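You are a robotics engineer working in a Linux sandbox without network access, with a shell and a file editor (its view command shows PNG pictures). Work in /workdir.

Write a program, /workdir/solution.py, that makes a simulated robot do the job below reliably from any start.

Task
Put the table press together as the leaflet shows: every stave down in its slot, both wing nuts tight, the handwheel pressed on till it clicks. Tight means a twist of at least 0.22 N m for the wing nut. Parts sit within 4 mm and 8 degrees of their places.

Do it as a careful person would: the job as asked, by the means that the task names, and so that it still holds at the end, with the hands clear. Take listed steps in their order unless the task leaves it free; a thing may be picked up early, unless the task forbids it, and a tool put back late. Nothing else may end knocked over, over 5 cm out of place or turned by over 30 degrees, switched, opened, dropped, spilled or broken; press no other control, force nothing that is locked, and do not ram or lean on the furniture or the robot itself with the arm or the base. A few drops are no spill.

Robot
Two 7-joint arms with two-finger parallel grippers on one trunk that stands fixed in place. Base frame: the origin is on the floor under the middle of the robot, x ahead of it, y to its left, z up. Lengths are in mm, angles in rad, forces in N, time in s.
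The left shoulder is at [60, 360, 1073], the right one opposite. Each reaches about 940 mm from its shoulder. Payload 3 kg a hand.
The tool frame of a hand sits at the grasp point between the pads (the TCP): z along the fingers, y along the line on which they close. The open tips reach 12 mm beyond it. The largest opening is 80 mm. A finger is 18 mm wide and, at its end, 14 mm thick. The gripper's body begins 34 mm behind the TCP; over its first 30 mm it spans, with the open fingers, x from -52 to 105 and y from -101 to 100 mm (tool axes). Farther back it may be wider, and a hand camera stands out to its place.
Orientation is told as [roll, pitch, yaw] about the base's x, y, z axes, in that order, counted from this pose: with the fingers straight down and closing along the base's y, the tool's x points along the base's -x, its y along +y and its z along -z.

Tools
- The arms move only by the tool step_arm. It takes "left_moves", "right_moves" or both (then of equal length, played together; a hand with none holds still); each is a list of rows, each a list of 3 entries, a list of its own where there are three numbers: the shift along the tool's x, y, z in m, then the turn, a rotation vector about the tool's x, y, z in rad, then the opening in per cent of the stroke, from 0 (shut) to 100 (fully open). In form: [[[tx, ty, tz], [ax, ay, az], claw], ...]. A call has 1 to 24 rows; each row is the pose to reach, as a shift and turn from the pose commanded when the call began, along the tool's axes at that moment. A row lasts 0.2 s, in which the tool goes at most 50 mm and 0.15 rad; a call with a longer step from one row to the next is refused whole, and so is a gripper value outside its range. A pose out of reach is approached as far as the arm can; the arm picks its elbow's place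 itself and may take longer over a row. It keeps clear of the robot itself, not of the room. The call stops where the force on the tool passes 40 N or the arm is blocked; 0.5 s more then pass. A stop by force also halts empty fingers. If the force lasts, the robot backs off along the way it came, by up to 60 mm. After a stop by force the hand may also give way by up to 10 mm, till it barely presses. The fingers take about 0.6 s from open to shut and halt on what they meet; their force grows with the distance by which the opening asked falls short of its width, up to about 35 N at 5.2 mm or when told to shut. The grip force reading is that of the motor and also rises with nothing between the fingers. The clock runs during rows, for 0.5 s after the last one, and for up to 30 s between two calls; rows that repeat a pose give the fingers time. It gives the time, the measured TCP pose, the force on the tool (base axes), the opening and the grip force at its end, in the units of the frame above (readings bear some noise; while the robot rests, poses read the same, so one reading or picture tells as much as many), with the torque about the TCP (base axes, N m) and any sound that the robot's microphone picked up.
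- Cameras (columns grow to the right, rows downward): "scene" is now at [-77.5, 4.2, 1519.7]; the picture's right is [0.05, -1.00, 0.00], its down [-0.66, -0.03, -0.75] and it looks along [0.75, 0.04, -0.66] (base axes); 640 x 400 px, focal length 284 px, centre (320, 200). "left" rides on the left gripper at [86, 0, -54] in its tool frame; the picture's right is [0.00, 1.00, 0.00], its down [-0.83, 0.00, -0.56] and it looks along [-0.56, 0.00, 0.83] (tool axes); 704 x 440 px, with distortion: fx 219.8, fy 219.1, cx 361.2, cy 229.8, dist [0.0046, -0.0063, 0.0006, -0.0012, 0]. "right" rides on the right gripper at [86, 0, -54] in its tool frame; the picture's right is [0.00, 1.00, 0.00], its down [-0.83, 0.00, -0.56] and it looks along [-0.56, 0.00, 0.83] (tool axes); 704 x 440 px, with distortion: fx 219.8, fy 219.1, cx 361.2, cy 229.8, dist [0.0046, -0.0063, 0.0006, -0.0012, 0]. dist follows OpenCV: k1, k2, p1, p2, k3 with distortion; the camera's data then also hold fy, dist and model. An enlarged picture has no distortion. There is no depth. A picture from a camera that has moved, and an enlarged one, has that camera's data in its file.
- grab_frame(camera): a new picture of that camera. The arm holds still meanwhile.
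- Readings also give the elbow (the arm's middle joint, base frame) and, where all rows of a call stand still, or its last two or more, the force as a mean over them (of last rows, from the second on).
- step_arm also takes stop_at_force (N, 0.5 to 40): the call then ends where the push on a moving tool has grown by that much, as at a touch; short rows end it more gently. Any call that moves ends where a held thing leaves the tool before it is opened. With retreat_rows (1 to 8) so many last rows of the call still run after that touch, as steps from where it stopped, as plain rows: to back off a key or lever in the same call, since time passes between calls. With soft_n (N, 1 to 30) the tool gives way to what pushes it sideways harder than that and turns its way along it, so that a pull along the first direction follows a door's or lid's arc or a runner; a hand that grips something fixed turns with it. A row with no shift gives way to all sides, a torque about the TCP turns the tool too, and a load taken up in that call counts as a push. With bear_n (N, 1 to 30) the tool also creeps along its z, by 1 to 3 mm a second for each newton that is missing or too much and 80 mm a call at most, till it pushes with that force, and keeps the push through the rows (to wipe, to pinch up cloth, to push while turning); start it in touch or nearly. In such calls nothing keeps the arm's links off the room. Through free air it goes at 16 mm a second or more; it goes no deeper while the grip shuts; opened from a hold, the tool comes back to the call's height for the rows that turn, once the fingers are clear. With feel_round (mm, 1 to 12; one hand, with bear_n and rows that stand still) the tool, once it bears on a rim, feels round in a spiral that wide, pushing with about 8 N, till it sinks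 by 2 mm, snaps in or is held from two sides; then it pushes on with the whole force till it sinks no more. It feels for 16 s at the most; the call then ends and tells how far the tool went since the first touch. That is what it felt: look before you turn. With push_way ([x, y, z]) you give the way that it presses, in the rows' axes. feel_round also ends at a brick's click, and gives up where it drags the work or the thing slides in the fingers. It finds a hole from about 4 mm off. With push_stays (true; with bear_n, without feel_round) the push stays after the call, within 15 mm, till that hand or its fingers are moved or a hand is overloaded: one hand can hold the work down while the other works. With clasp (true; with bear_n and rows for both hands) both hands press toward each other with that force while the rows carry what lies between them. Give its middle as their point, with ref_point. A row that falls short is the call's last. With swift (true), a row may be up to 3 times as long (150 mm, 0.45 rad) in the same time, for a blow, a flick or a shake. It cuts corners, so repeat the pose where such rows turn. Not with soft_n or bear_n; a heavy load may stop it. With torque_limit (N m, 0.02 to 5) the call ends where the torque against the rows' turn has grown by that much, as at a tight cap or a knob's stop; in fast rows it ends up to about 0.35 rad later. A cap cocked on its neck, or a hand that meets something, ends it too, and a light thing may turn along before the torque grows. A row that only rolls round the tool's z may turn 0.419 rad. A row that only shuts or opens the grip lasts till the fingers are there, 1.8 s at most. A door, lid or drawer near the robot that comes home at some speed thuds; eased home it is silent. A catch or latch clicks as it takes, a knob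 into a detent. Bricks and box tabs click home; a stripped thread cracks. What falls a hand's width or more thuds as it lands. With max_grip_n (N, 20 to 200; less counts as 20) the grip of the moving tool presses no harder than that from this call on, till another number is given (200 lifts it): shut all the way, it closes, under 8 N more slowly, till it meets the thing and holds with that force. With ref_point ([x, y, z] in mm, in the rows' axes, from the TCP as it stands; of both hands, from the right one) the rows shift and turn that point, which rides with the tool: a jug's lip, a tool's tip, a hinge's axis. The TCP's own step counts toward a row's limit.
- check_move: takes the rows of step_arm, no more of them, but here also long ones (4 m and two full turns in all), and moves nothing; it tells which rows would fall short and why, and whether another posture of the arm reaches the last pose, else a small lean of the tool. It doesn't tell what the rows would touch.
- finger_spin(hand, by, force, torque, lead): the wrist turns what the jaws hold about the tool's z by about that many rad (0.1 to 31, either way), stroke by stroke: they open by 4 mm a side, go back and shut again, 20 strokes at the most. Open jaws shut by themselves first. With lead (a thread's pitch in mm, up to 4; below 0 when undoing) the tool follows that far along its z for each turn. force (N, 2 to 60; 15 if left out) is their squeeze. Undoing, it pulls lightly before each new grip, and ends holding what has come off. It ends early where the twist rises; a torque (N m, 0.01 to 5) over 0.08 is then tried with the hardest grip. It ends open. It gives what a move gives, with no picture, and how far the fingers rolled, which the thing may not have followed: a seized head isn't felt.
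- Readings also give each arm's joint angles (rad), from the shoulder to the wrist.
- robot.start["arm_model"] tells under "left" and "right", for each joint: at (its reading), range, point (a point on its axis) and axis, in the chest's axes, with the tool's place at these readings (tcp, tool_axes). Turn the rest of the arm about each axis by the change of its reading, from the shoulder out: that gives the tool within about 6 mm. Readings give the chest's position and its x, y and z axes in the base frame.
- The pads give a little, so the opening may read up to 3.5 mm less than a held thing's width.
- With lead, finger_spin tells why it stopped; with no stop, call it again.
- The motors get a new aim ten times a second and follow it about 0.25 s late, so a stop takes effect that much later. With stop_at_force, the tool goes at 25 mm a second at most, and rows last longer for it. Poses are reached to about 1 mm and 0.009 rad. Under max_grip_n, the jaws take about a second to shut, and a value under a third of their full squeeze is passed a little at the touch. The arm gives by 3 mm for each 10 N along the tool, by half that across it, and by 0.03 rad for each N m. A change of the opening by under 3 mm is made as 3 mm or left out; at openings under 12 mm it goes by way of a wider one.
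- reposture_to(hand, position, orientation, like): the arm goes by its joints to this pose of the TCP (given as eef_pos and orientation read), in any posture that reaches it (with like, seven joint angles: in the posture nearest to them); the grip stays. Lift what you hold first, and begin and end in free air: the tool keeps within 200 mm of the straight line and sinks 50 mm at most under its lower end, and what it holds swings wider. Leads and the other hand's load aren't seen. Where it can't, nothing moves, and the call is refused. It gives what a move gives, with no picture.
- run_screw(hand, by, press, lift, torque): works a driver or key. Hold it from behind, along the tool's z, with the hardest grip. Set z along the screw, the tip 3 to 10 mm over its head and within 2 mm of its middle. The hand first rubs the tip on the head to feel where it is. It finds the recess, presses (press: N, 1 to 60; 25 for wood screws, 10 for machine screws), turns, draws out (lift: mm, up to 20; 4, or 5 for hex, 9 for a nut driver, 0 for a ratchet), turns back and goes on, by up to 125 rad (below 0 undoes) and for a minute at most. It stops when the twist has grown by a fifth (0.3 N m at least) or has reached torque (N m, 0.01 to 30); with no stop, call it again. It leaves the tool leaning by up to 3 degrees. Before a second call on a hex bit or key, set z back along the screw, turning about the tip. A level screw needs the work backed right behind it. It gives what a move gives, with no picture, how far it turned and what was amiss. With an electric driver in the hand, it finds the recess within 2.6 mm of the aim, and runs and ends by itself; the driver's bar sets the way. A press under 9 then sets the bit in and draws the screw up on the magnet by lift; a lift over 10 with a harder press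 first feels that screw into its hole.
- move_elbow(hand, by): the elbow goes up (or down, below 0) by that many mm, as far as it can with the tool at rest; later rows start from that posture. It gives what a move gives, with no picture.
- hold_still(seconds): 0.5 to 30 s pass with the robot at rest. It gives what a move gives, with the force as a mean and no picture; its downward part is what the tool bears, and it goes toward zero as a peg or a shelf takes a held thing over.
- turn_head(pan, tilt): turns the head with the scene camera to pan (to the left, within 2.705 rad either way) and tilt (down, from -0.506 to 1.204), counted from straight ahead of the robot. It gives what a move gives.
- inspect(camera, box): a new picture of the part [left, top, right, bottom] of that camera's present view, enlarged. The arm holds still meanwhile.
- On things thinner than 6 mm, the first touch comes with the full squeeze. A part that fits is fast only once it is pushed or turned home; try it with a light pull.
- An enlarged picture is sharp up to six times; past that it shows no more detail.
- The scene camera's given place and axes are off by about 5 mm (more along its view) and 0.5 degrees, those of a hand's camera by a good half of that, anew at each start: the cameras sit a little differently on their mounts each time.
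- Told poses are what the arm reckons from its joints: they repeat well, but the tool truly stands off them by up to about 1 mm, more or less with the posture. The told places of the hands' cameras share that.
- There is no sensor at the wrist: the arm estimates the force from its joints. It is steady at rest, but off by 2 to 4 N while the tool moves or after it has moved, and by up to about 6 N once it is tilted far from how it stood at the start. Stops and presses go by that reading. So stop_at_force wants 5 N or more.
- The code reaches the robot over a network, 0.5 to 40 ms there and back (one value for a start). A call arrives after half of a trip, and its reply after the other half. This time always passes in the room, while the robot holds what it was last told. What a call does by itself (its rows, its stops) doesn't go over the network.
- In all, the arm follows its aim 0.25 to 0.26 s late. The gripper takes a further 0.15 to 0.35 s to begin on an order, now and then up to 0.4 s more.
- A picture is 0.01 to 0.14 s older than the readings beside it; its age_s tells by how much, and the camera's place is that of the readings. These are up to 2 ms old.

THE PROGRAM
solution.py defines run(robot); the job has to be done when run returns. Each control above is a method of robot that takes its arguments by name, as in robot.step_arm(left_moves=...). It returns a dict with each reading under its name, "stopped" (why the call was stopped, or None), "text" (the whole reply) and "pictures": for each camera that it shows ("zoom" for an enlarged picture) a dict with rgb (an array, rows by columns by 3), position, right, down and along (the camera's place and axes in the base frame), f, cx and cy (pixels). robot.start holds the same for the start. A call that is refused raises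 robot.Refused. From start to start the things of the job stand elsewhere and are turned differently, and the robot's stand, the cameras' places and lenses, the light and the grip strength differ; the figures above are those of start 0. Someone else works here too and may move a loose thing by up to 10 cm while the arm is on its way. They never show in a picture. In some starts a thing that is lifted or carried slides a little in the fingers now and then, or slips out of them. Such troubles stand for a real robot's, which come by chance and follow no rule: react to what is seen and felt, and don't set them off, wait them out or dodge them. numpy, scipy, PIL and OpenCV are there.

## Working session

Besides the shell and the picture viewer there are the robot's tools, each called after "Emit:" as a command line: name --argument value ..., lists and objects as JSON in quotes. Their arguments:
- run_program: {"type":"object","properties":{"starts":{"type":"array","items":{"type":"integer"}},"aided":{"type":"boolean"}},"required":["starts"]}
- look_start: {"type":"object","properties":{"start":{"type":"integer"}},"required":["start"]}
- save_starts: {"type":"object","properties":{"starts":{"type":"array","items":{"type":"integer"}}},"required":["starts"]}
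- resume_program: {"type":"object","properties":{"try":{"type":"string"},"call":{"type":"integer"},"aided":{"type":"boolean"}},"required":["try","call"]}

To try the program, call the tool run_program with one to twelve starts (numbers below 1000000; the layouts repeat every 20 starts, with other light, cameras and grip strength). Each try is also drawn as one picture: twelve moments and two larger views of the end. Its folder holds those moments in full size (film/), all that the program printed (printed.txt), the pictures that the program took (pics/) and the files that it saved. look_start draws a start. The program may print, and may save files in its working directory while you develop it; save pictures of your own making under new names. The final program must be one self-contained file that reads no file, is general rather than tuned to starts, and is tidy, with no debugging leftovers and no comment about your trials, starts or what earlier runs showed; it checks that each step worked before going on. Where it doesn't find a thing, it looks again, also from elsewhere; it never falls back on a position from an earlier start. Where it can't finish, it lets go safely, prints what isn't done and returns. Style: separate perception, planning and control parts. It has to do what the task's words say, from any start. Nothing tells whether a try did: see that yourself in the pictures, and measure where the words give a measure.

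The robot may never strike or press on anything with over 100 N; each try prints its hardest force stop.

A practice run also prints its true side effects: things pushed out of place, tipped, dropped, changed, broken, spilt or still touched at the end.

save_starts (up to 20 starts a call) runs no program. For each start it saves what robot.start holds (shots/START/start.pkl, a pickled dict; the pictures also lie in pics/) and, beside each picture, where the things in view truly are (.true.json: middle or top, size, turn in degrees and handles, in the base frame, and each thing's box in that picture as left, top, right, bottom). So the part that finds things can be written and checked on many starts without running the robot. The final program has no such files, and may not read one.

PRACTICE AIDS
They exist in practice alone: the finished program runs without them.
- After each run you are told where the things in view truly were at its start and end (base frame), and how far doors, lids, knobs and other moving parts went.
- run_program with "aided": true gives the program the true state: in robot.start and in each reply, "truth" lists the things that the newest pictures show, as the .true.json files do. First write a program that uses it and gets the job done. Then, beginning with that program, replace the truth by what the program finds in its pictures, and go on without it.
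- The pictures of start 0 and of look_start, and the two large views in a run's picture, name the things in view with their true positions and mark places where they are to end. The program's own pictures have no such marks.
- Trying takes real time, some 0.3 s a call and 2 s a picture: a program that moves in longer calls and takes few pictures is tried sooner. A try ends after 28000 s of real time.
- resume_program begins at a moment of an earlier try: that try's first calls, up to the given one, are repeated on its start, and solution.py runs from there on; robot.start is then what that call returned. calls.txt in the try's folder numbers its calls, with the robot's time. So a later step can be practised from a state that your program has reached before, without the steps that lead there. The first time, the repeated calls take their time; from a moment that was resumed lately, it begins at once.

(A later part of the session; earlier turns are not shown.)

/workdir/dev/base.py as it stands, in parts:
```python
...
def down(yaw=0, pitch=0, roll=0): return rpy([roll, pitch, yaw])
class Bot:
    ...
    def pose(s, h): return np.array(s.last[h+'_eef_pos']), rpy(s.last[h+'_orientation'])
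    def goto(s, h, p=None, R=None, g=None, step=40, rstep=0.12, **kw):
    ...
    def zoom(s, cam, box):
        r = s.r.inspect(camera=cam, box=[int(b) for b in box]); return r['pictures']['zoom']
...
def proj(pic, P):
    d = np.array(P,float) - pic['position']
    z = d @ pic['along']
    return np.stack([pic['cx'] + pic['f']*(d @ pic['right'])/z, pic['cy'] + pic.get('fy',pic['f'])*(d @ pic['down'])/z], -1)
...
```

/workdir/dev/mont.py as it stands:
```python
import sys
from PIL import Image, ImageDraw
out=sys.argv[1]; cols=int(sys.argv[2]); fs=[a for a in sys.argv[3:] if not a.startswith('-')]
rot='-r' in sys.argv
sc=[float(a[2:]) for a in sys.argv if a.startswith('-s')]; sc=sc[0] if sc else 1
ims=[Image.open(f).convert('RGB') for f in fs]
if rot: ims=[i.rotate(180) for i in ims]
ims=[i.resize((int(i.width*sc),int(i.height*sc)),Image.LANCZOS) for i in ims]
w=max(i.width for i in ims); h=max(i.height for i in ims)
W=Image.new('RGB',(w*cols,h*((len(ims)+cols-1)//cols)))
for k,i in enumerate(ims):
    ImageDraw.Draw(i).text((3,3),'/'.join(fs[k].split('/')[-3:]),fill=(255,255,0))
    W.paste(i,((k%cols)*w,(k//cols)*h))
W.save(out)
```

View /tmp/m.png

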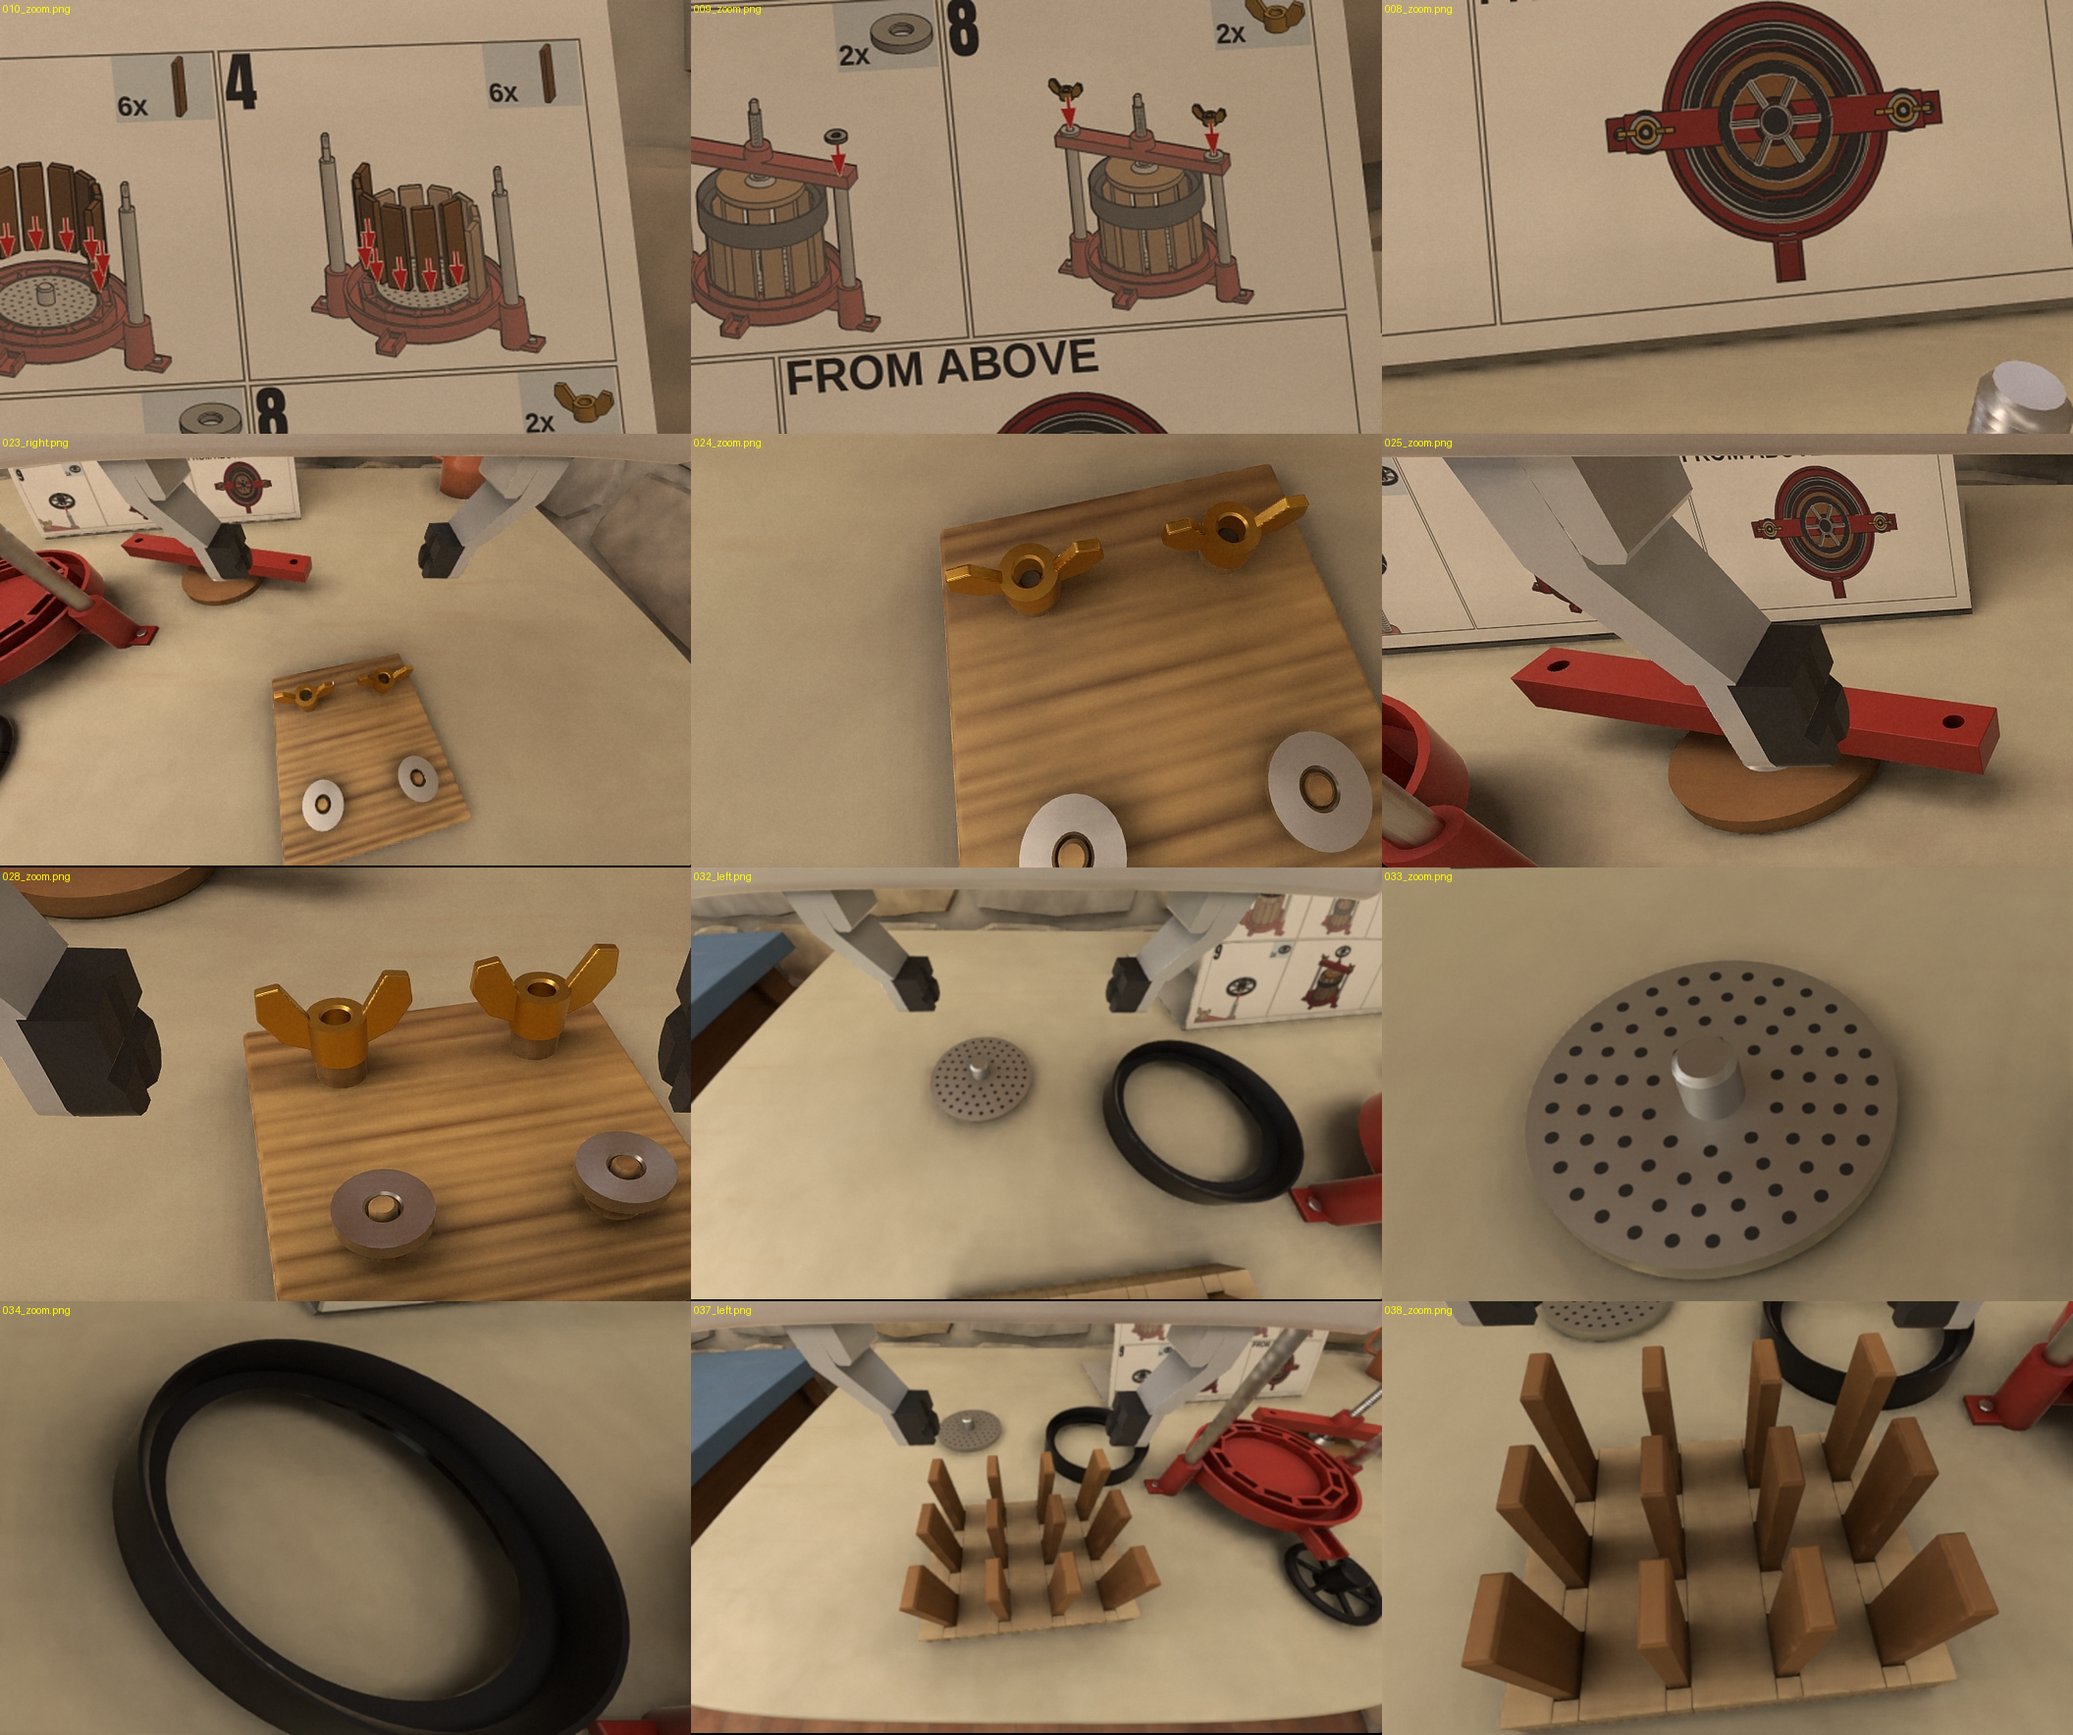

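```bash
cd /workdir; cat >> dev/base.py <<'EOF'
CAM = np.array([86.,0,-54]); CAM_AL = np.array([-0.5625,0,0.8268])
def look(b, h, P, dist, az, elev, size):
    """camera looks at P along azimuth az, depression elev (deg)"""
    a, e = np.radians(az), np.radians(elev)
    R = down(a, e - np.radians(55.77))
    al = R @ CAM_AL
    p = np.array(P) - al*dist - R @ CAM
    b.goto(h, p, R)
    print(h, 'look', P, az, elev, 'tcp', p.round(), np.round(b.pose(h)[0]-p,1))
    w = size/dist*220/2
    return b.zoom(h, [361-w, 230-w*.625, 361+w, 230+w*.625])
EOF
cat dev/base.py > solution.py; cat >> solution.py <<'EOF'
def run(robot):
    b = Bot(robot)
    b.goto('right', [450,-400,1150])
    B=[790,60,760]
    look(b,'left',B,330,0,90,330)
    look(b,'left',B,330,-80,80,200)
    look(b,'left',[790,60,840],330,0,40,400)
    b.goto('left', [450,450,1150], down())
    look(b,'right',[790,60,840],330,30,50,400)
    look(b,'right',[790,60,840],400,0,15,400)
    look(b,'right',[660,30,760],200,20,20,140)
    look(b,'right',[660,30,760],200,0,80,140)
    b.goto('right',[600,-200,1050],down())
    look(b,'right',[886,-135,800],280,0,15,280)
    b.goto('right',[600,-200,1050],down())
    look(b,'right',[886,-135,800],280,0,85,280)
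    b.goto('right',[600,-300,1050],down())
    look(b,'right',[700,-260,765],200,10,15,140)
    b.goto('right',[500,-300,1100],down())
    b.goto('left',[600,150,1100],down(), g=20)
    look(b,'right',[600,150,1180],450,80,0,400)
    b.goto('left',[600,150,1100],down(-np.pi/2))
    look(b,'right',[600,150,1180],450,80,0,400)
    b.goto('left',[600,150,1100],down(0,0,-np.pi/2))
    look(b,'right',[600,150,1100],450,85,0,400)
EOF
```

```text
(no output)
```

Emit:
run_program --starts '[0]'

```text
start 0: the program ran to its end; ended at 54 s after 35 calls; force stops 0; side effects: none; picture: runs/005_start0/film.png
truly, at the start (base frame, mm): strainer plate middle [911.0, 445.0, 754.0], turned 148.0 degrees; hoop middle [866.0, 246.0, 755.0], turned 92.0 degrees; press head middle [886.0, -135.0, 797.0], turned -103.0 degrees; stave middle [628.0, 414.0, 798.0], turned -85.0 degrees; stave middle [632.0, 368.0, 798.0], turned -85.0 degrees; stave middle [637.0, 322.0, 798.0], turned -85.0 degrees; stave middle [641.0, 276.0, 798.0], turned -85.0 degrees; stave middle [674.0, 418.0, 798.0], turned -85.0 degrees; stave middle [678.0, 372.0, 798.0], turned -85.0 degrees; stave middle [682.0, 326.0, 798.0], turned -85.0 degrees; stave middle [687.0, 281.0, 798.0], turned -85.0 degrees; stave middle [719.0, 422.0, 798.0], turned -85.0 degrees; stave middle [724.0, 377.0, 798.0], turned -85.0 degrees; stave middle [728.0, 331.0, 798.0], turned -85.0 degrees; stave middle [733.0, 285.0, 798.0], turned -85.0 degrees; washer middle [644.0, -273.0, 762.0], turned -77.0 degrees
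truly, at the end (base frame, mm): strainer plate middle [911.0, 445.0, 754.0], turned 148.0 degrees; hoop middle [866.0, 246.0, 755.0], turned 92.0 degrees; press head middle [886.0, -135.0, 797.0], turned -103.0 degrees; stave middle [628.0, 414.0, 798.0], turned -85.0 degrees; stave middle [632.0, 368.0, 798.0], turned -85.0 degrees; stave middle [637.0, 322.0, 798.0], turned -85.0 degrees; stave middle [641.0, 276.0, 798.0], turned -85.0 degrees; stave middle [674.0, 418.0, 798.0], turned -85.0 degrees; stave middle [678.0, 372.0, 798.0], turned -85.0 degrees; stave middle [682.0, 326.0, 798.0], turned -85.0 degrees; stave middle [687.0, 281.0, 798.0], turned -85.0 degrees; stave middle [719.0, 422.0, 798.0], turned -85.0 degrees; stave middle [724.0, 377.0, 798.0], turned -85.0 degrees; stave middle [728.0, 331.0, 798.0], turned -85.0 degrees; stave middle [733.0, 285.0, 798.0], turned -85.0 degrees; washer middle [644.0, -273.0, 762.0], turned -77.0 degrees
left look [790, 60, 760] 0 90 tcp [831.  60. 997.] [-105.7  109.1   60.9]
left look [790, 60, 760] -80 80 tcp [ 790.   61. 1000.] [-64.5 106.8  57.4]
left look [790, 60, 840] 0 40 tcp [ 635.   60. 1024.] [-0.3  0.3 -0.7]
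right look [790, 60, 840] 30 50 tcp [ 6.850e+02 -1.000e+00  1.048e+03] [-0.4 -0.2  0.7]
right look [790, 60, 840] 0 15 tcp [504.  60. 959.] [-0.2  0.5  1. ]
right look [660, 30, 760] 20 20 tcp [579.   0. 835.] [-0.  -1.1 -0.3]
right look [660, 30, 760] 0 80 tcp [682.  30. 872.] [-2.3 -0.1 -0.6]
right look [886, -135, 800] 0 15 tcp [ 716. -135.  888.] [ 0.3 -1.1  0.2]
right look [886, -135, 800] 0 85 tcp [ 910. -135.  990.] [-145.4  -32.2   27. ]
right look [700, -260, 765] 10 15 tcp [ 609. -276.  832.] [-0.4 -0.9 -0.2]
right look [600, 150, 1180] 80 0 tcp [ 538. -202. 1221.] [ 0.1 -1.1 -0. ]
right look [600, 150, 1180] 80 0 tcp [ 538. -202. 1221.] [ 0.5 -0.3 -0. ]
right look [600, 150, 1100] 85 0 tcp [ 569. -206. 1141.] [-0.2  1.1  0.3]
```

```bash
cd /workdir/runs/005_start0/pics; ls *zoom.png; python3 ../../../dev/mont.py /tmp/m.png 3 -r $(ls *zoom.png | tail -12)
```

```text
004_zoom.png
006_zoom.png
008_zoom.png
012_zoom.png
015_zoom.png
017_zoom.png
019_zoom.png
023_zoom.png
027_zoom.png
031_zoom.png
036_zoom.png
039_zoom.png
043_zoom.png
```

View /tmp/m.png

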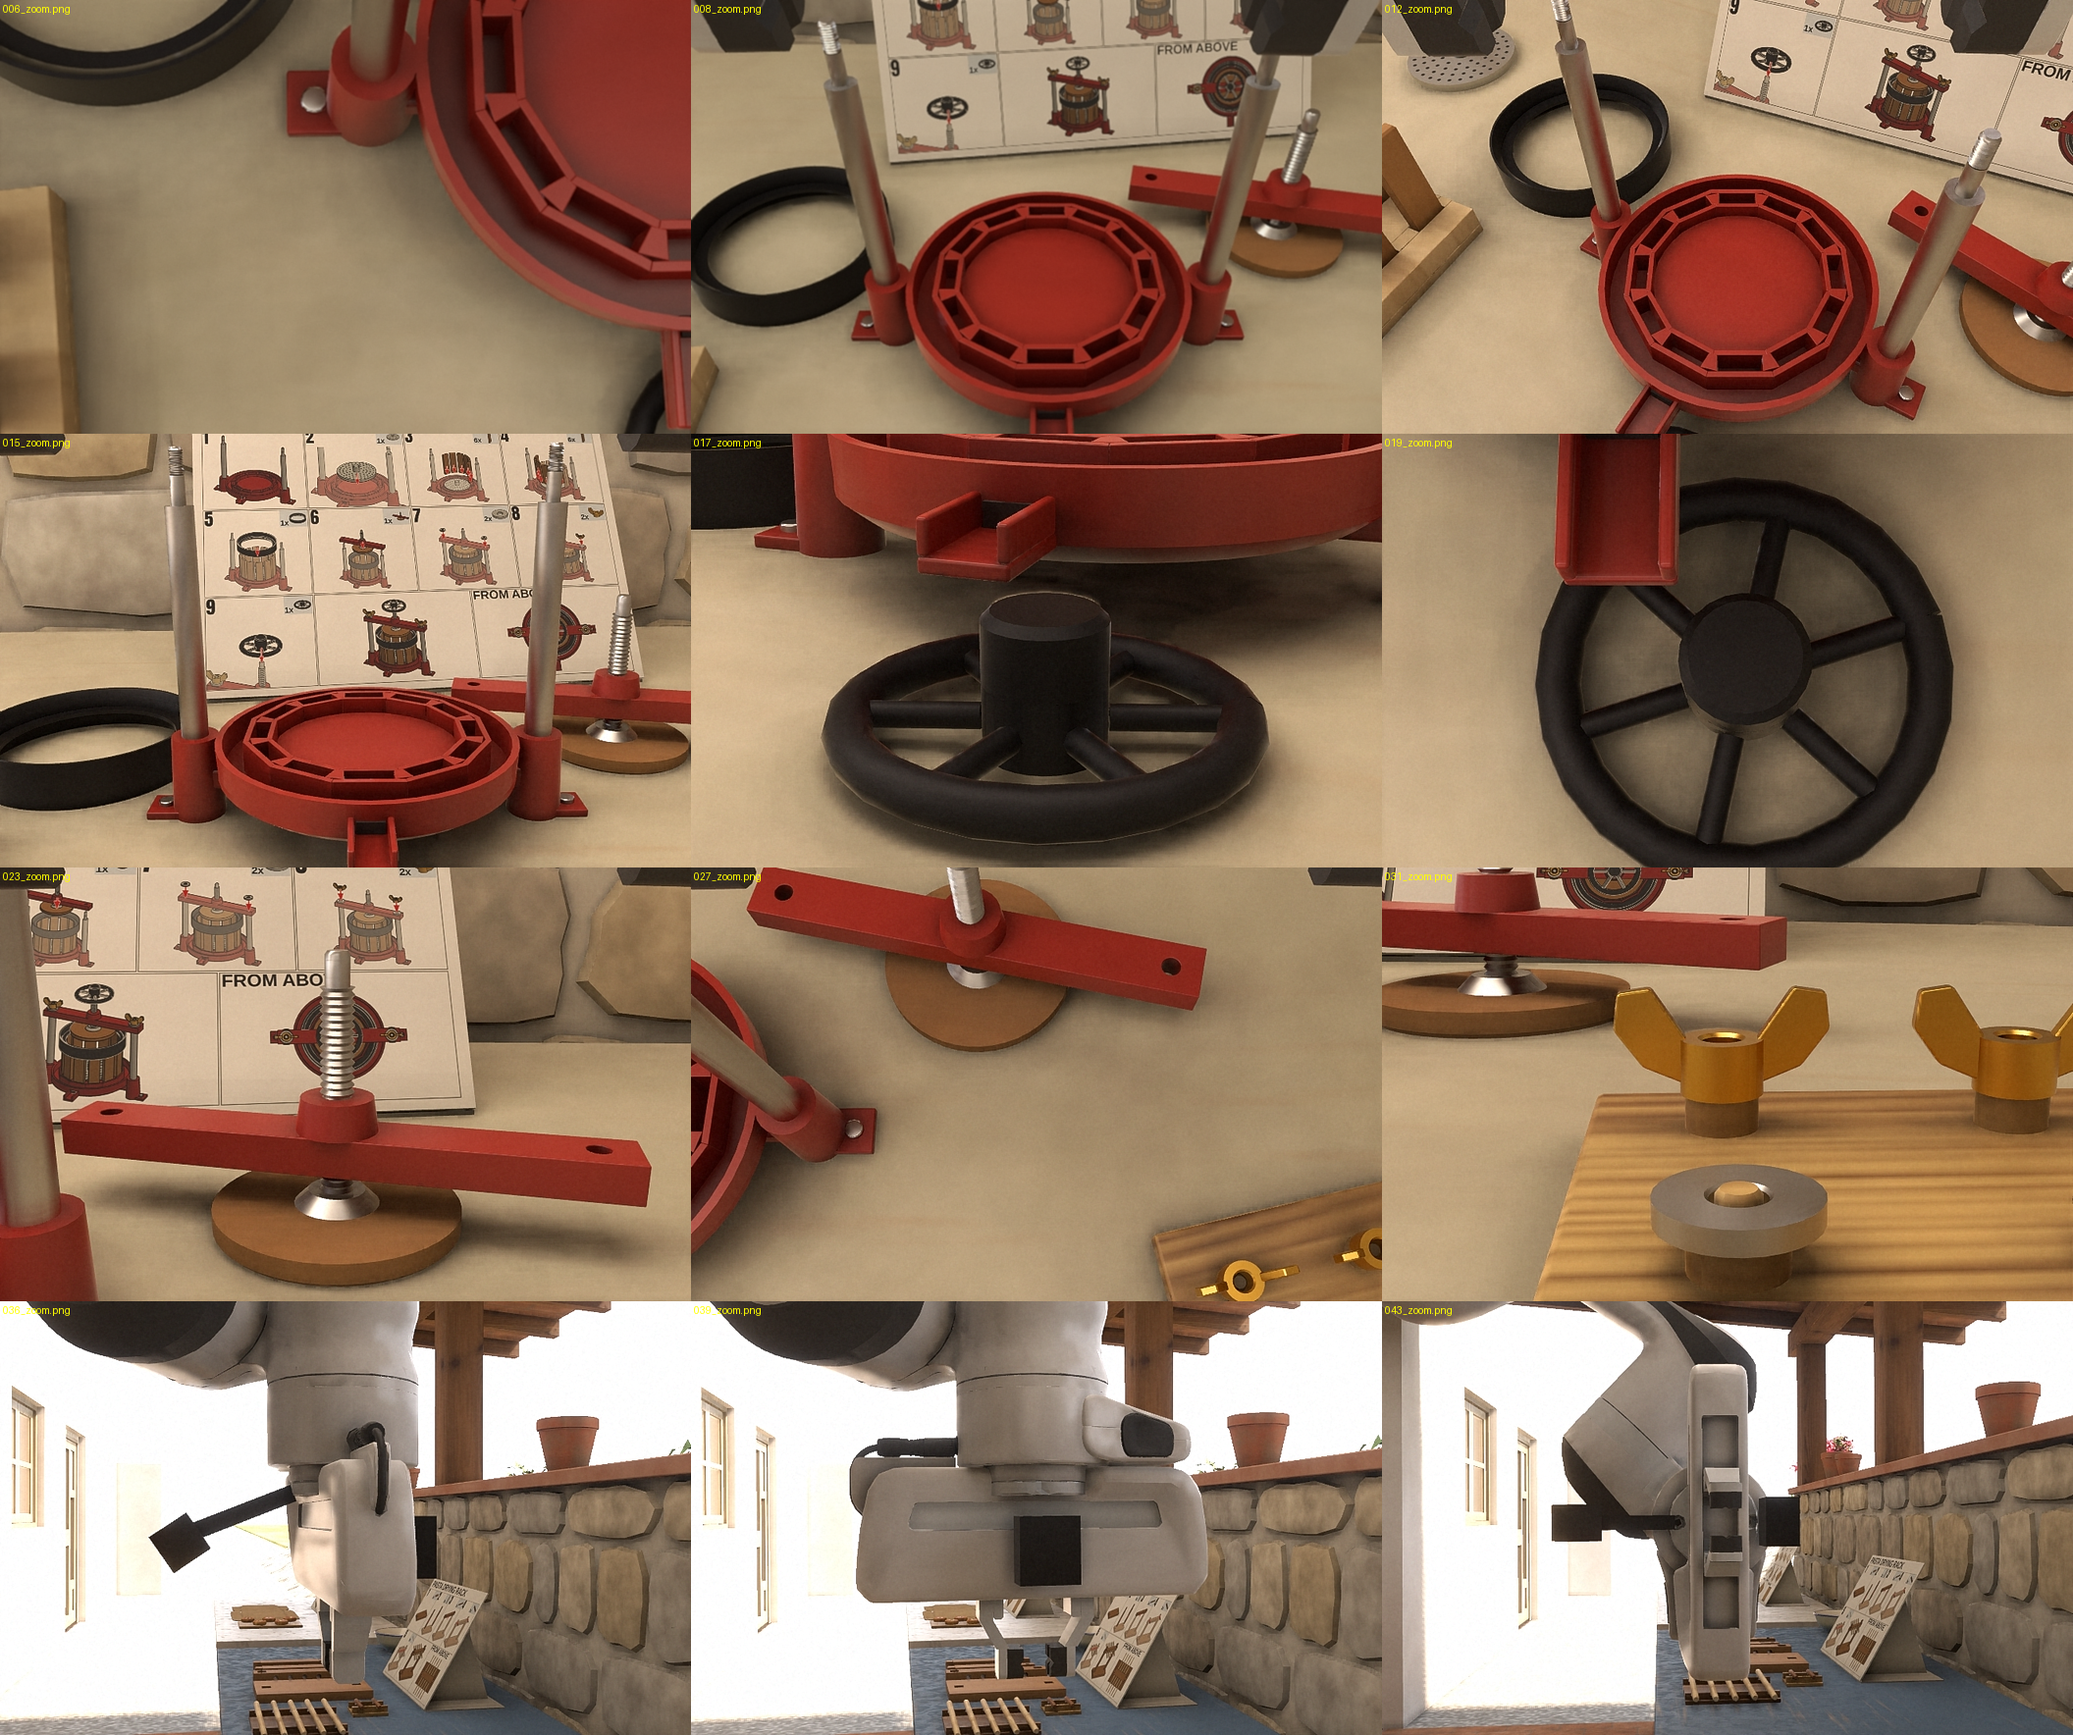

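```bash
cd /workdir; cat > dev/tools.py <<'EOF'
import json, numpy as np, cv2
from PIL import Image
def load(path):
    path=path.replace('.png','')
    d=json.load(open(path+'.json'))
    for k in ('position','right','down','along'): d[k]=np.array(d[k],float)
    d['rgb']=np.array(Image.open(path+'.png').convert('RGB'))
    return d
def ray(p,u,v):
    d=p['along']+p['right']*(u-p['cx'])/p['f']+p['down']*(v-p['cy'])/p.get('fy',p['f'])
    return d/np.linalg.norm(d)
def tri(obs):
    A=np.zeros((3,3)); b=np.zeros(3)
    for p,u,v in obs:
        d=ray(p,u,v); M=np.eye(3)-np.outer(d,d); A+=M; b+=M@p['position']
    X=np.linalg.solve(A,b)
    return X,[round(float(np.linalg.norm(np.cross(ray(p,u,v),X-p['position']))),1) for p,u,v in obs]
def onz(p,u,v,z):
    d=ray(p,u,v); return p['position']+d*(z-p['position'][2])/d[2]
def onplane(p,u,v,P,n):
    d=ray(p,u,v); return p['position']+d*((np.array(P)-p['position'])@n)/(d@n)
EOF
cat > /tmp/t.py <<'EOF'
import sys; sys.path.insert(0,'/workdir/dev')
from tools import *
np.set_printoptions(precision=1,suppress=True)
names=['006','008','012','015','017','019','023','027','031','036','039','043']
P={n:load(f'/workdir/runs/005_start0/pics/{n}_zoom') for n in names}
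def o(n,X,Y):
    k=names.index(n); p=P[n]; H,W=p['rgb'].shape[:2]
    return p, W-(X/0.9943-704*(k%3)), H-(Y/0.9943-442*(k//3))
for nm,l in dict(
 rtop=[('012',2016,136),('015',564,448)],
 rsh=[('012',1993,197),('015',560,510),('008',1280,85)],
 lsh=[('012',1588,46),('015',183,513),('008',852,87)],
 lsock=[('012',1634,218),('015',199,746),('008',898,283)],
 rsock=[('012',1917,356),('015',546,744),('008',1224,276)],
 nearslot=[('012',1703,353),('015',376,780),('008',1062,361)],
 farslot=[('012',1807,218),('015',370,709),('008',1063,212)],
 hubtop=[('017',1060,619),('019',1768,665)],
 spoutR=[('017',1023,576),('019',1700,590)],
 spoutRtop=[('017',1018,534),('019',1690,570)],
 holeL=[('023',113,1126),('027',793,904),('015',480,692)],
 holeR=[('023',607,1164),('027',1186,979),('031',1755,932)],
 sptop=[('023',341,964),('015',632,604),('008',1329,113)],
 nut=[('031',1744,1051),('027',1259,1297)],
 ).items():
    print(nm,*tri([o(*a) for a in l]))
# gripper outline
for n in ('036','039','043'): print(n,P[n]['position'],P[n]['along'])
for X,Y in [(151,1559),(180,1593),(215,1565),(190,1534),(296,1515),(345,1634),(412,1636),(422,1500),(442,1598),(442,1540),(340,1705),(368,1705),(271,1480),(423,1480)]:
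    print('036',X,Y,onplane(*o('036',X,Y),[600,150,1100],np.array([0,1,0]))-[600,150,1100])
for X,Y in [(867,1610),(885,1624),(1205,1618),(1222,1600),(1220,1510),(880,1520),(1030,1606),(1095,1606),(1030,1537),(1011,1700),(1033,1700),(1068,1700),(1088,1700),(992,1625),(992,1650),(1103,1625),(1103,1650),(1206,1460),(970,1480),(861,1490)]:
    print('039',X,Y,onplane(*o('039',X,Y),[600,150,1100],np.array([0,1,0]))-[600,150,1100])
for X,Y in [(1572,1525),(1572,1562),(1621,1525),(1712,1400),(1771,1400),(1712,1680),(1771,1680),(1822,1517),(1822,1567),(1740,1383),(1740,1700)]:
    print('043',X,Y,[onplane(*o('043',X,Y),[600,150+s*45,1100],np.array([0,1,0]))-[600,150,1100] for s in (1,)])
EOF
python3 /tmp/t.py
```

```text
rtop [787.6 -51.2 956.2] [0.1, 0.1]
rsh [790.6 -51.8 922.9] [1.6, 1.1, 2.1]
lsh [787.2 153.7 924.9] [0.7, 2.0, 1.4]
lsock [790.1 154.4 787.8] [1.9, 1.9, 3.5]
rsock [791.  -51.9 787.8] [3.3, 1.7, 4.7]
nearslot [724.   52.3 796.2] [0.5, 2.9, 3.3]
farslot [852.5  50.  789.6] [3.7, 0.9, 4.5]
hubtop [656.9  26.5 769.8] [0.3, 0.3]
spoutR [670.6  39.7 773.7] [0.2, 0.2]
spoutRtop [672.   41.1 782.4] [0.1, 0.1]
holeL [906.2 -34.  783. ] [1.0, 1.1, 1.0]
holeR [ 862.6 -233.4  782.3] [0.6, 0.4, 0.3]
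sptop [ 886.8 -132.8  853.2] [0.4, 2.2, 2.5]
nut [ 711.4 -257.3  772.7] [0.1, 0.1]
036 [ 521.3 -294.7 1181.2] [0.2 1.  0. ]
039 [ 521.5 -293.7 1180.9] [ 0.2  1.  -0. ]
043 [ 559.8 -297.1 1100.7] [0.1 1.  0. ]
036 151 1559 [-110.9    0.    68.9]
036 180 1593 [-95.1   0.   50. ]
036 215 1565 [-76.    0.   65.5]
036 190 1534 [-89.8   0.   82.8]
036 296 1515 [-30.6   0.   94. ]
036 345 1634 [-1.8  0.  25.7]
036 412 1636 [38.   0.  23.8]
036 422 1500 [ 43.6   0.  103.6]
036 442 1598 [56.1  0.  46. ]
036 442 1540 [55.9  0.  80.2]
036 340 1705 [ -4.5   0.  -15.2]
036 368 1705 [ 11.9   0.  -15.7]
036 271 1480 [-44.9   0.  113.7]
036 423 1480 [ 44.1   0.  115.4]
039 867 1610 [-102.1    0.    40.4]
039 885 1624 [-92.4   0.   32.4]
039 1205 1618 [94.8  0.  31.7]
039 1222 1600 [105.5   0.   42.3]
039 1220 1510 [104.5   0.   96.2]
039 880 1520 [-94.9   0.   90.2]
039 1030 1606 [-10.9   0.   40.9]
039 1095 1606 [27.4  0.  40.2]
039 1030 1537 [-10.8   0.   80.5]
039 1011 1700 [-22.1   0.  -12.6]
039 1033 1700 [ -9.4   0.  -13.1]
039 1068 1700 [ 11.1   0.  -14. ]
039 1088 1700 [ 23.    0.  -14.4]
039 992 1625 [-32.8   0.   30.5]
039 992 1650 [-32.9   0.   16.3]
039 1103 1625 [32.1  0.  29. ]
039 1103 1650 [32.1  0.  14.4]
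039 1206 1460 [ 95.7   0.  126.1]
039 970 1480 [-45.    0.  112.9]
039 861 1490 [-105.1    0.   106.8]
043 1572 1525 [array([-106.3,   45. ,   12.3])]
043 1572 1562 [array([-106.3,   45. ,  -10.6])]
043 1621 1525 [array([-76.3,  45. ,  12.2])]
043 1712 1400 [array([-19.4,  45. ,  90.9])]
043 1771 1400 [array([18. , 45. , 91.4])]
043 1712 1680 [array([-19.9,  45. , -85.2])]
043 1771 1680 [array([ 17.4,  45. , -85.9])]
043 1822 1517 [array([50.5, 45. , 17.1])]
043 1822 1567 [array([ 50.3,  45. , -14.7])]
043 1740 1383 [array([ -1.6,  45. , 101.9])]
043 1740 1700 [array([ -2.3,  45. , -98.2])]
```

```bash
cd /workdir; cat > /tmp/t.py <<'EOF'
import sys; sys.path.insert(0,'/workdir/dev')
from tools import *
np.set_printoptions(precision=1,suppress=True)
def ortho(p,z,x0=560,x1=1080,y0=-620,y1=640,res=2):
    X,Y=np.meshgrid(np.arange(x1,x0,-res),np.arange(y1,y0,-res),indexing='ij')
    d=np.stack([X,Y,np.full(X.shape,z)],-1)-p['position']
    zz=d@p['along']
    u=p['cx']+p['f']*(d@p['right'])/zz; v=p['cy']+p.get('fy',p['f'])*(d@p['down'])/zz
    return cv2.remap(p['rgb'],u.astype('f4')-.5,v.astype('f4')-.5,cv2.INTER_CUBIC),X,Y
ims=[]
for s in range(20):
    p=load(f'shots/{s}/pics/000_scene')
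    o,X,Y=ortho(p,782)
    f=o.astype(float)
    red=((f[...,0]>1.9*f[...,1])&(f[...,0]>40)&(f[...,1]<1.35*f[...,2]+5)).astype('f4')
    k=np.zeros((91,91),'f4'); cv2.circle(k,(45,45),43,1,-1)
    c=cv2.filter2D(red,-1,k/k.sum()); i=np.unravel_index(c.argmax(),c.shape)
    x,y=X[i],Y[i]
    print(s,x,y,round(c.max(),2),'dL',round(np.hypot(x-60,y-360)),'dR',round(np.hypot(x-60,y+360)),p['f'],p['position'])
    o=o.copy(); cv2.circle(o,(i[1],i[0]),44,(0,255,0),1); cv2.putText(o,str(s),(5,20),0,.7,(255,255,0),2)
    ims.append(o)
ims.append(ims[0]*0)
Image.fromarray(np.vstack([np.hstack(ims[i*3:i*3+3]) for i in range(7)])).save('/tmp/m.png')
EOF
python3 /tmp/t.py
```

```text
0 764 70 0.71 dL 761 dR 825 284.3 [ -77.5    4.2 1519.7]
1 786 44 0.97 dL 792 dR 831 284.2 [ -77.5    5.7 1519.9]
2 810 38 0.9 dL 816 dR 849 245.5 [ -78.1    8.3 1519. ]
3 780 -16 0.98 dL 812 dR 798 272.8 [ -77.6   -2.  1519.4]
4 786 106 0.87 dL 769 dR 863 323.3 [ -77.6    5.1 1519.6]
5 828 -6 0.92 dL 851 dR 846 248.2 [ -77.3   -1.5 1519.9]
6 798 -108 0.93 dL 874 dR 780 312.0 [ -77.9  -10.3 1519.9]
7 786 56 0.97 dL 787 dR 837 268.6 [ -78.5   11.8 1519. ]
8 820 -58 0.99 dL 867 dR 818 327.5 [ -77.9   -6.3 1519.1]
9 780 56 0.98 dL 782 dR 832 331.6 [ -78.2    6.6 1518.6]
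10 764 48 0.92 dL 770 dR 814 273.3 [ -77.6    6.9 1519.7]
11 784 -50 0.94 dL 832 dR 788 268.5 [ -77.5    3.3 1519.7]
12 800 -2 0.94 dL 824 dR 822 308.7 [ -77.3   -1.8 1519.9]
13 780 -56 0.97 dL 832 dR 782 332.7 [ -78.4   -7.5 1518.5]
14 776 6 0.92 dL 799 dR 804 286.7 [ -79.6   10.5 1516.7]
15 774 92 0.87 dL 763 dR 845 262.8 [ -78.7   10.9 1518.5]
16 800 -104 0.98 dL 873 dR 783 290.8 [ -78.1   -9.2 1519.3]
17 778 72 0.76 dL 774 dR 838 330.9 [ -77.5   -0.4 1519.4]
18 790 -86 0.94 dL 855 dR 780 274.7 [ -78.3    2.9 1518. ]
19 788 -100 0.97 dL 861 dR 773 258.6 [ -78.   -10.4 1519.8]
```

View /tmp/m.png

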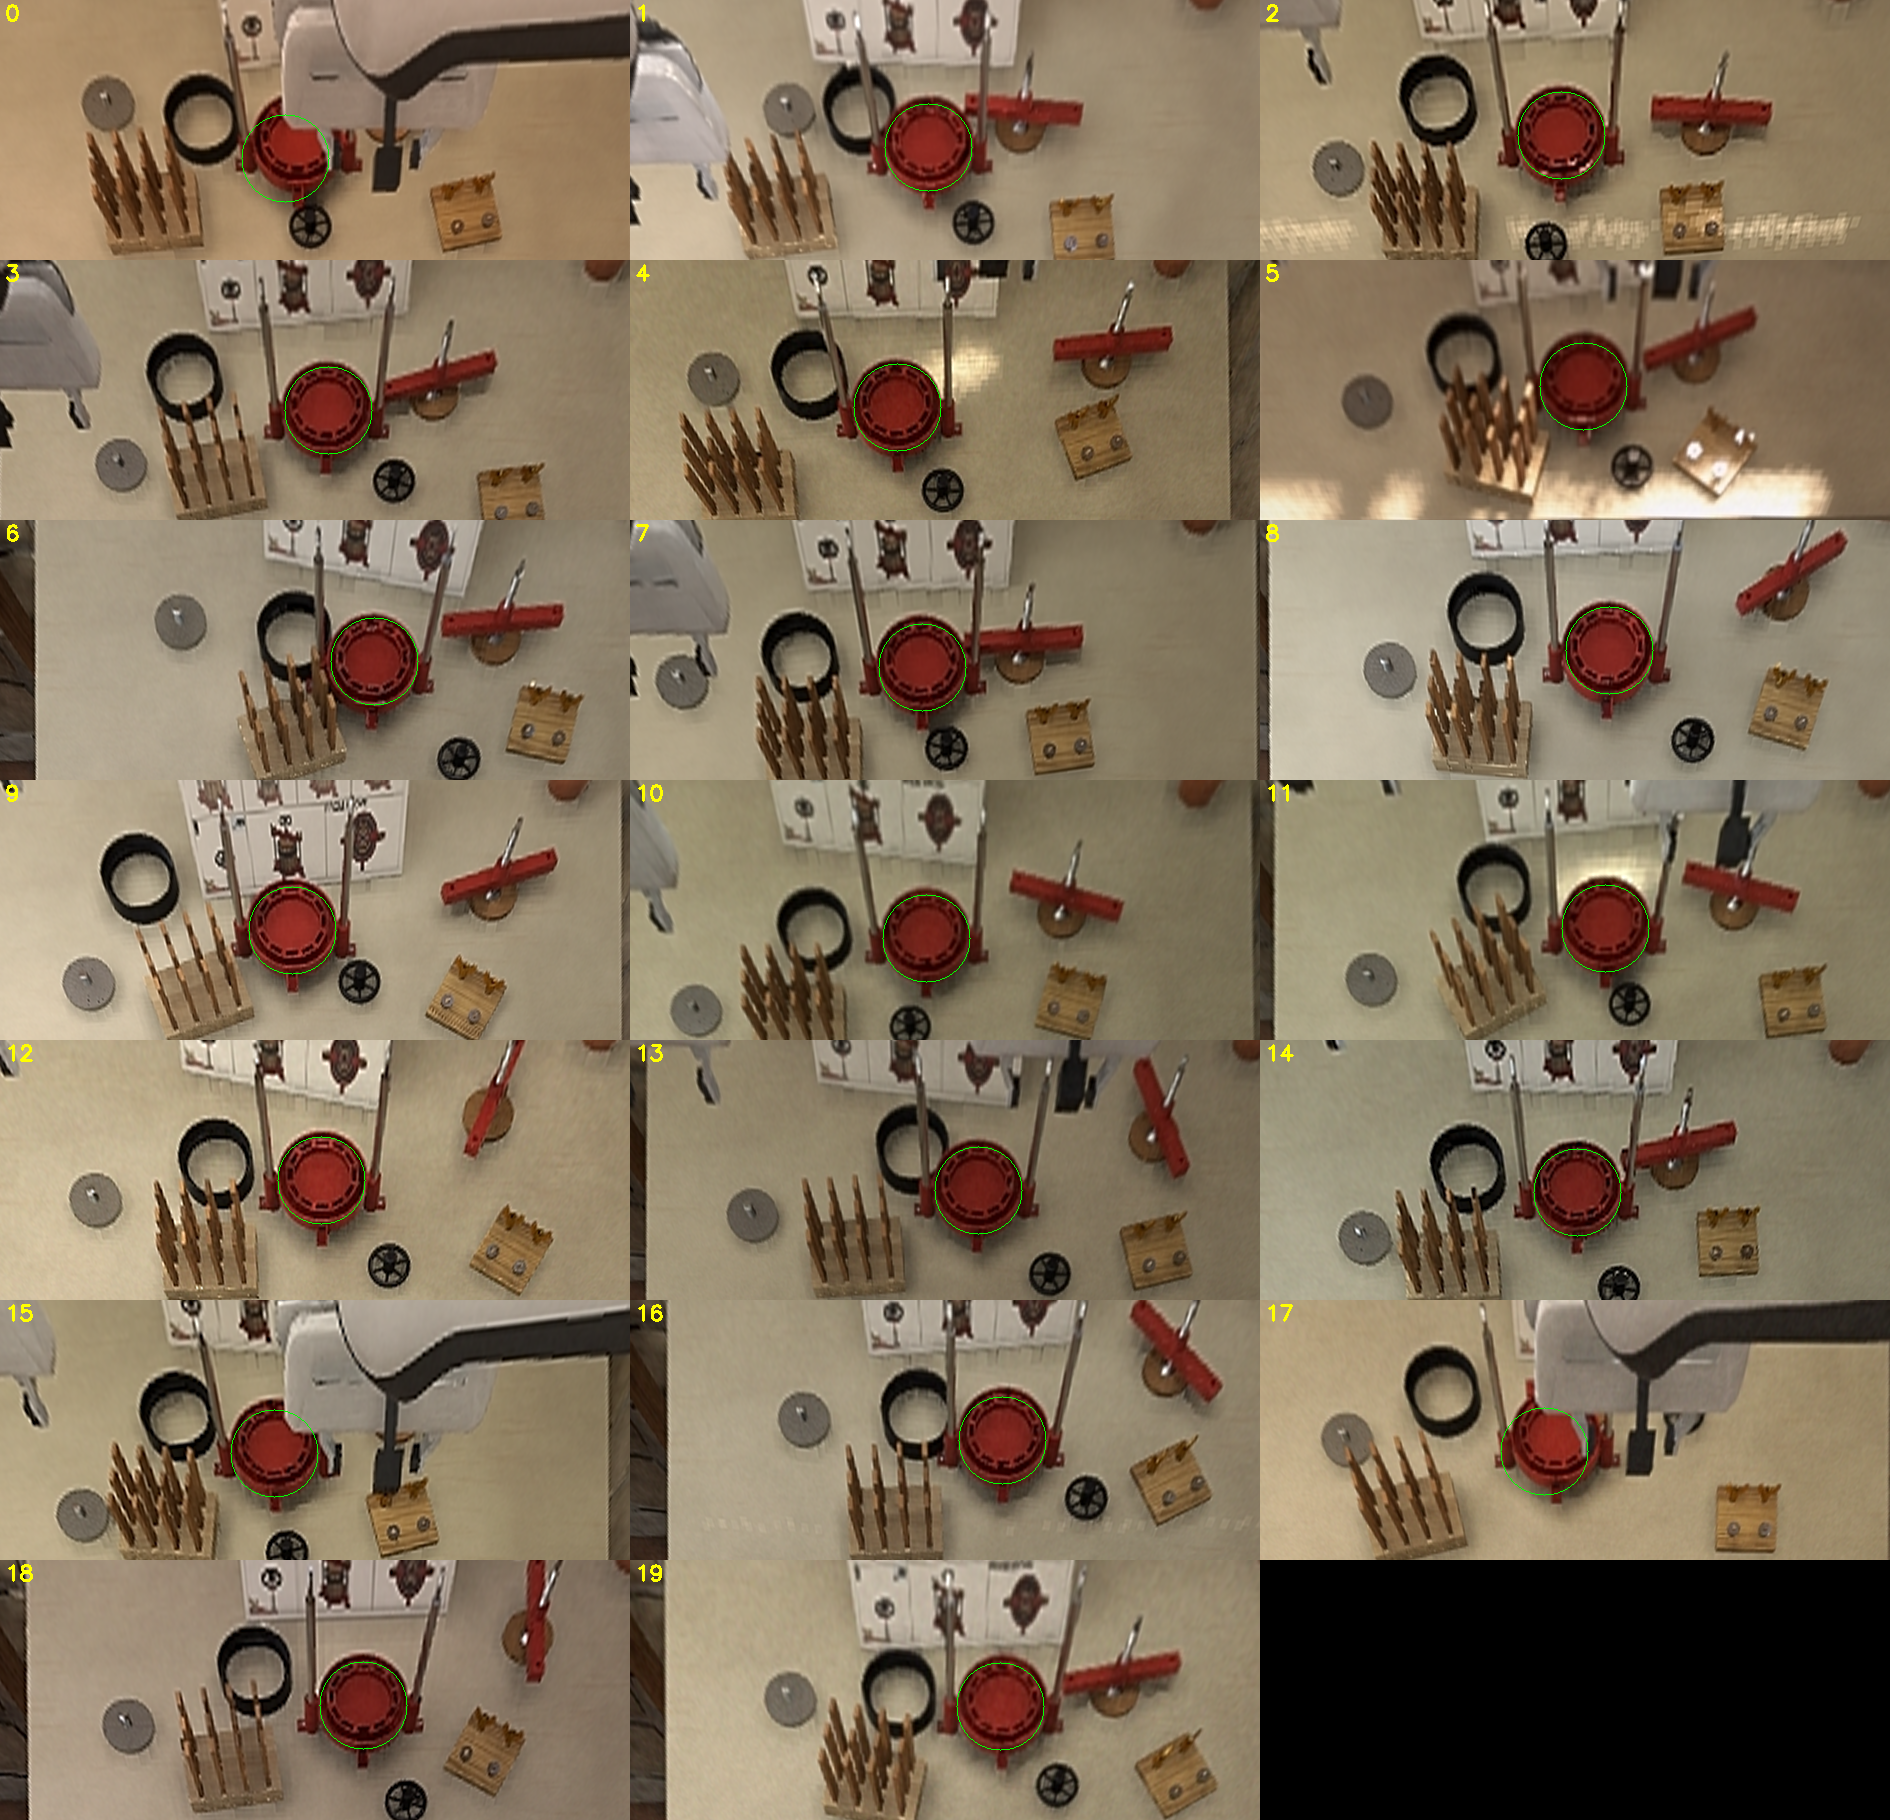

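```bash
cd /workdir; cat dev/base.py > solution.py; cat >> solution.py <<'EOF'
def chk(b,h,p,R):
    p0,Ra=b.pose(h)
    r=b.r.check_move(**{h+'_moves':[[list(Ra.T@(np.array(p)-p0)/1000),list(Rot.from_matrix(Ra.T@R).as_rotvec()),100]]})
    return r
def run(robot):
    t0=time.time()
    b = Bot(robot)
    b.goto('left', [450,500,1150],down())
    b.goto('right', [600,-100,1100],down())
    for d in (780,790,800,810):
        r=chk(b,'right',[60+d*.94,-360+d*.3412,960],down()); print(d,r['text'][:400]); 
    print({k:v for k,v in r.items() if k!='text'})
    B=[790,51,790]
    for az,el in ((0,55),(-50,55),(50,55),(90,55),(30,70),(20,30)):
        look(b,'right',B,290,az,el,260)
    look(b,'right',[728,51,790],270,20,75,70)
    look(b,'right',[852,51,790],290,20,50,70)
    look(b,'right',[790,-51,945],200,20,10,90)
    look(b,'right',[790,-51,945],200,60,50,90)
    b.goto('right', [600,-100,1100],down())
    look(b,'right',[886,-135,830],240,0,5,120)
    look(b,'right',[886,-135,790],260,50,45,300)
    b.goto('right', [600,-200,1100],down())
    for az,el in ((0,50),(70,50),(-60,50),(20,80),(100,20)):
        look(b,'right',[690,-280,765],190,az,el,190)
    b.goto('right', [500,-400,1100],down())
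    b.goto('left', [600,400,1050],down())
    look(b,'left',[866,246,755],250,-20,50,220)
    look(b,'left',[866,246,755],250,-60,35,220)
    b.goto('left', [700,400,1050],down())
    look(b,'left',[911,445,755],220,0,50,160)
    look(b,'left',[911,445,755],220,-60,25,160)
    b.goto('left', [600,400,1050],down())
    for az,el in ((0,50),(-60,50),(0,15)):
        look(b,'left',[680,350,810],300,az,el,300)
    print(time.time()-t0)
EOF
```

```text
(no output)
```

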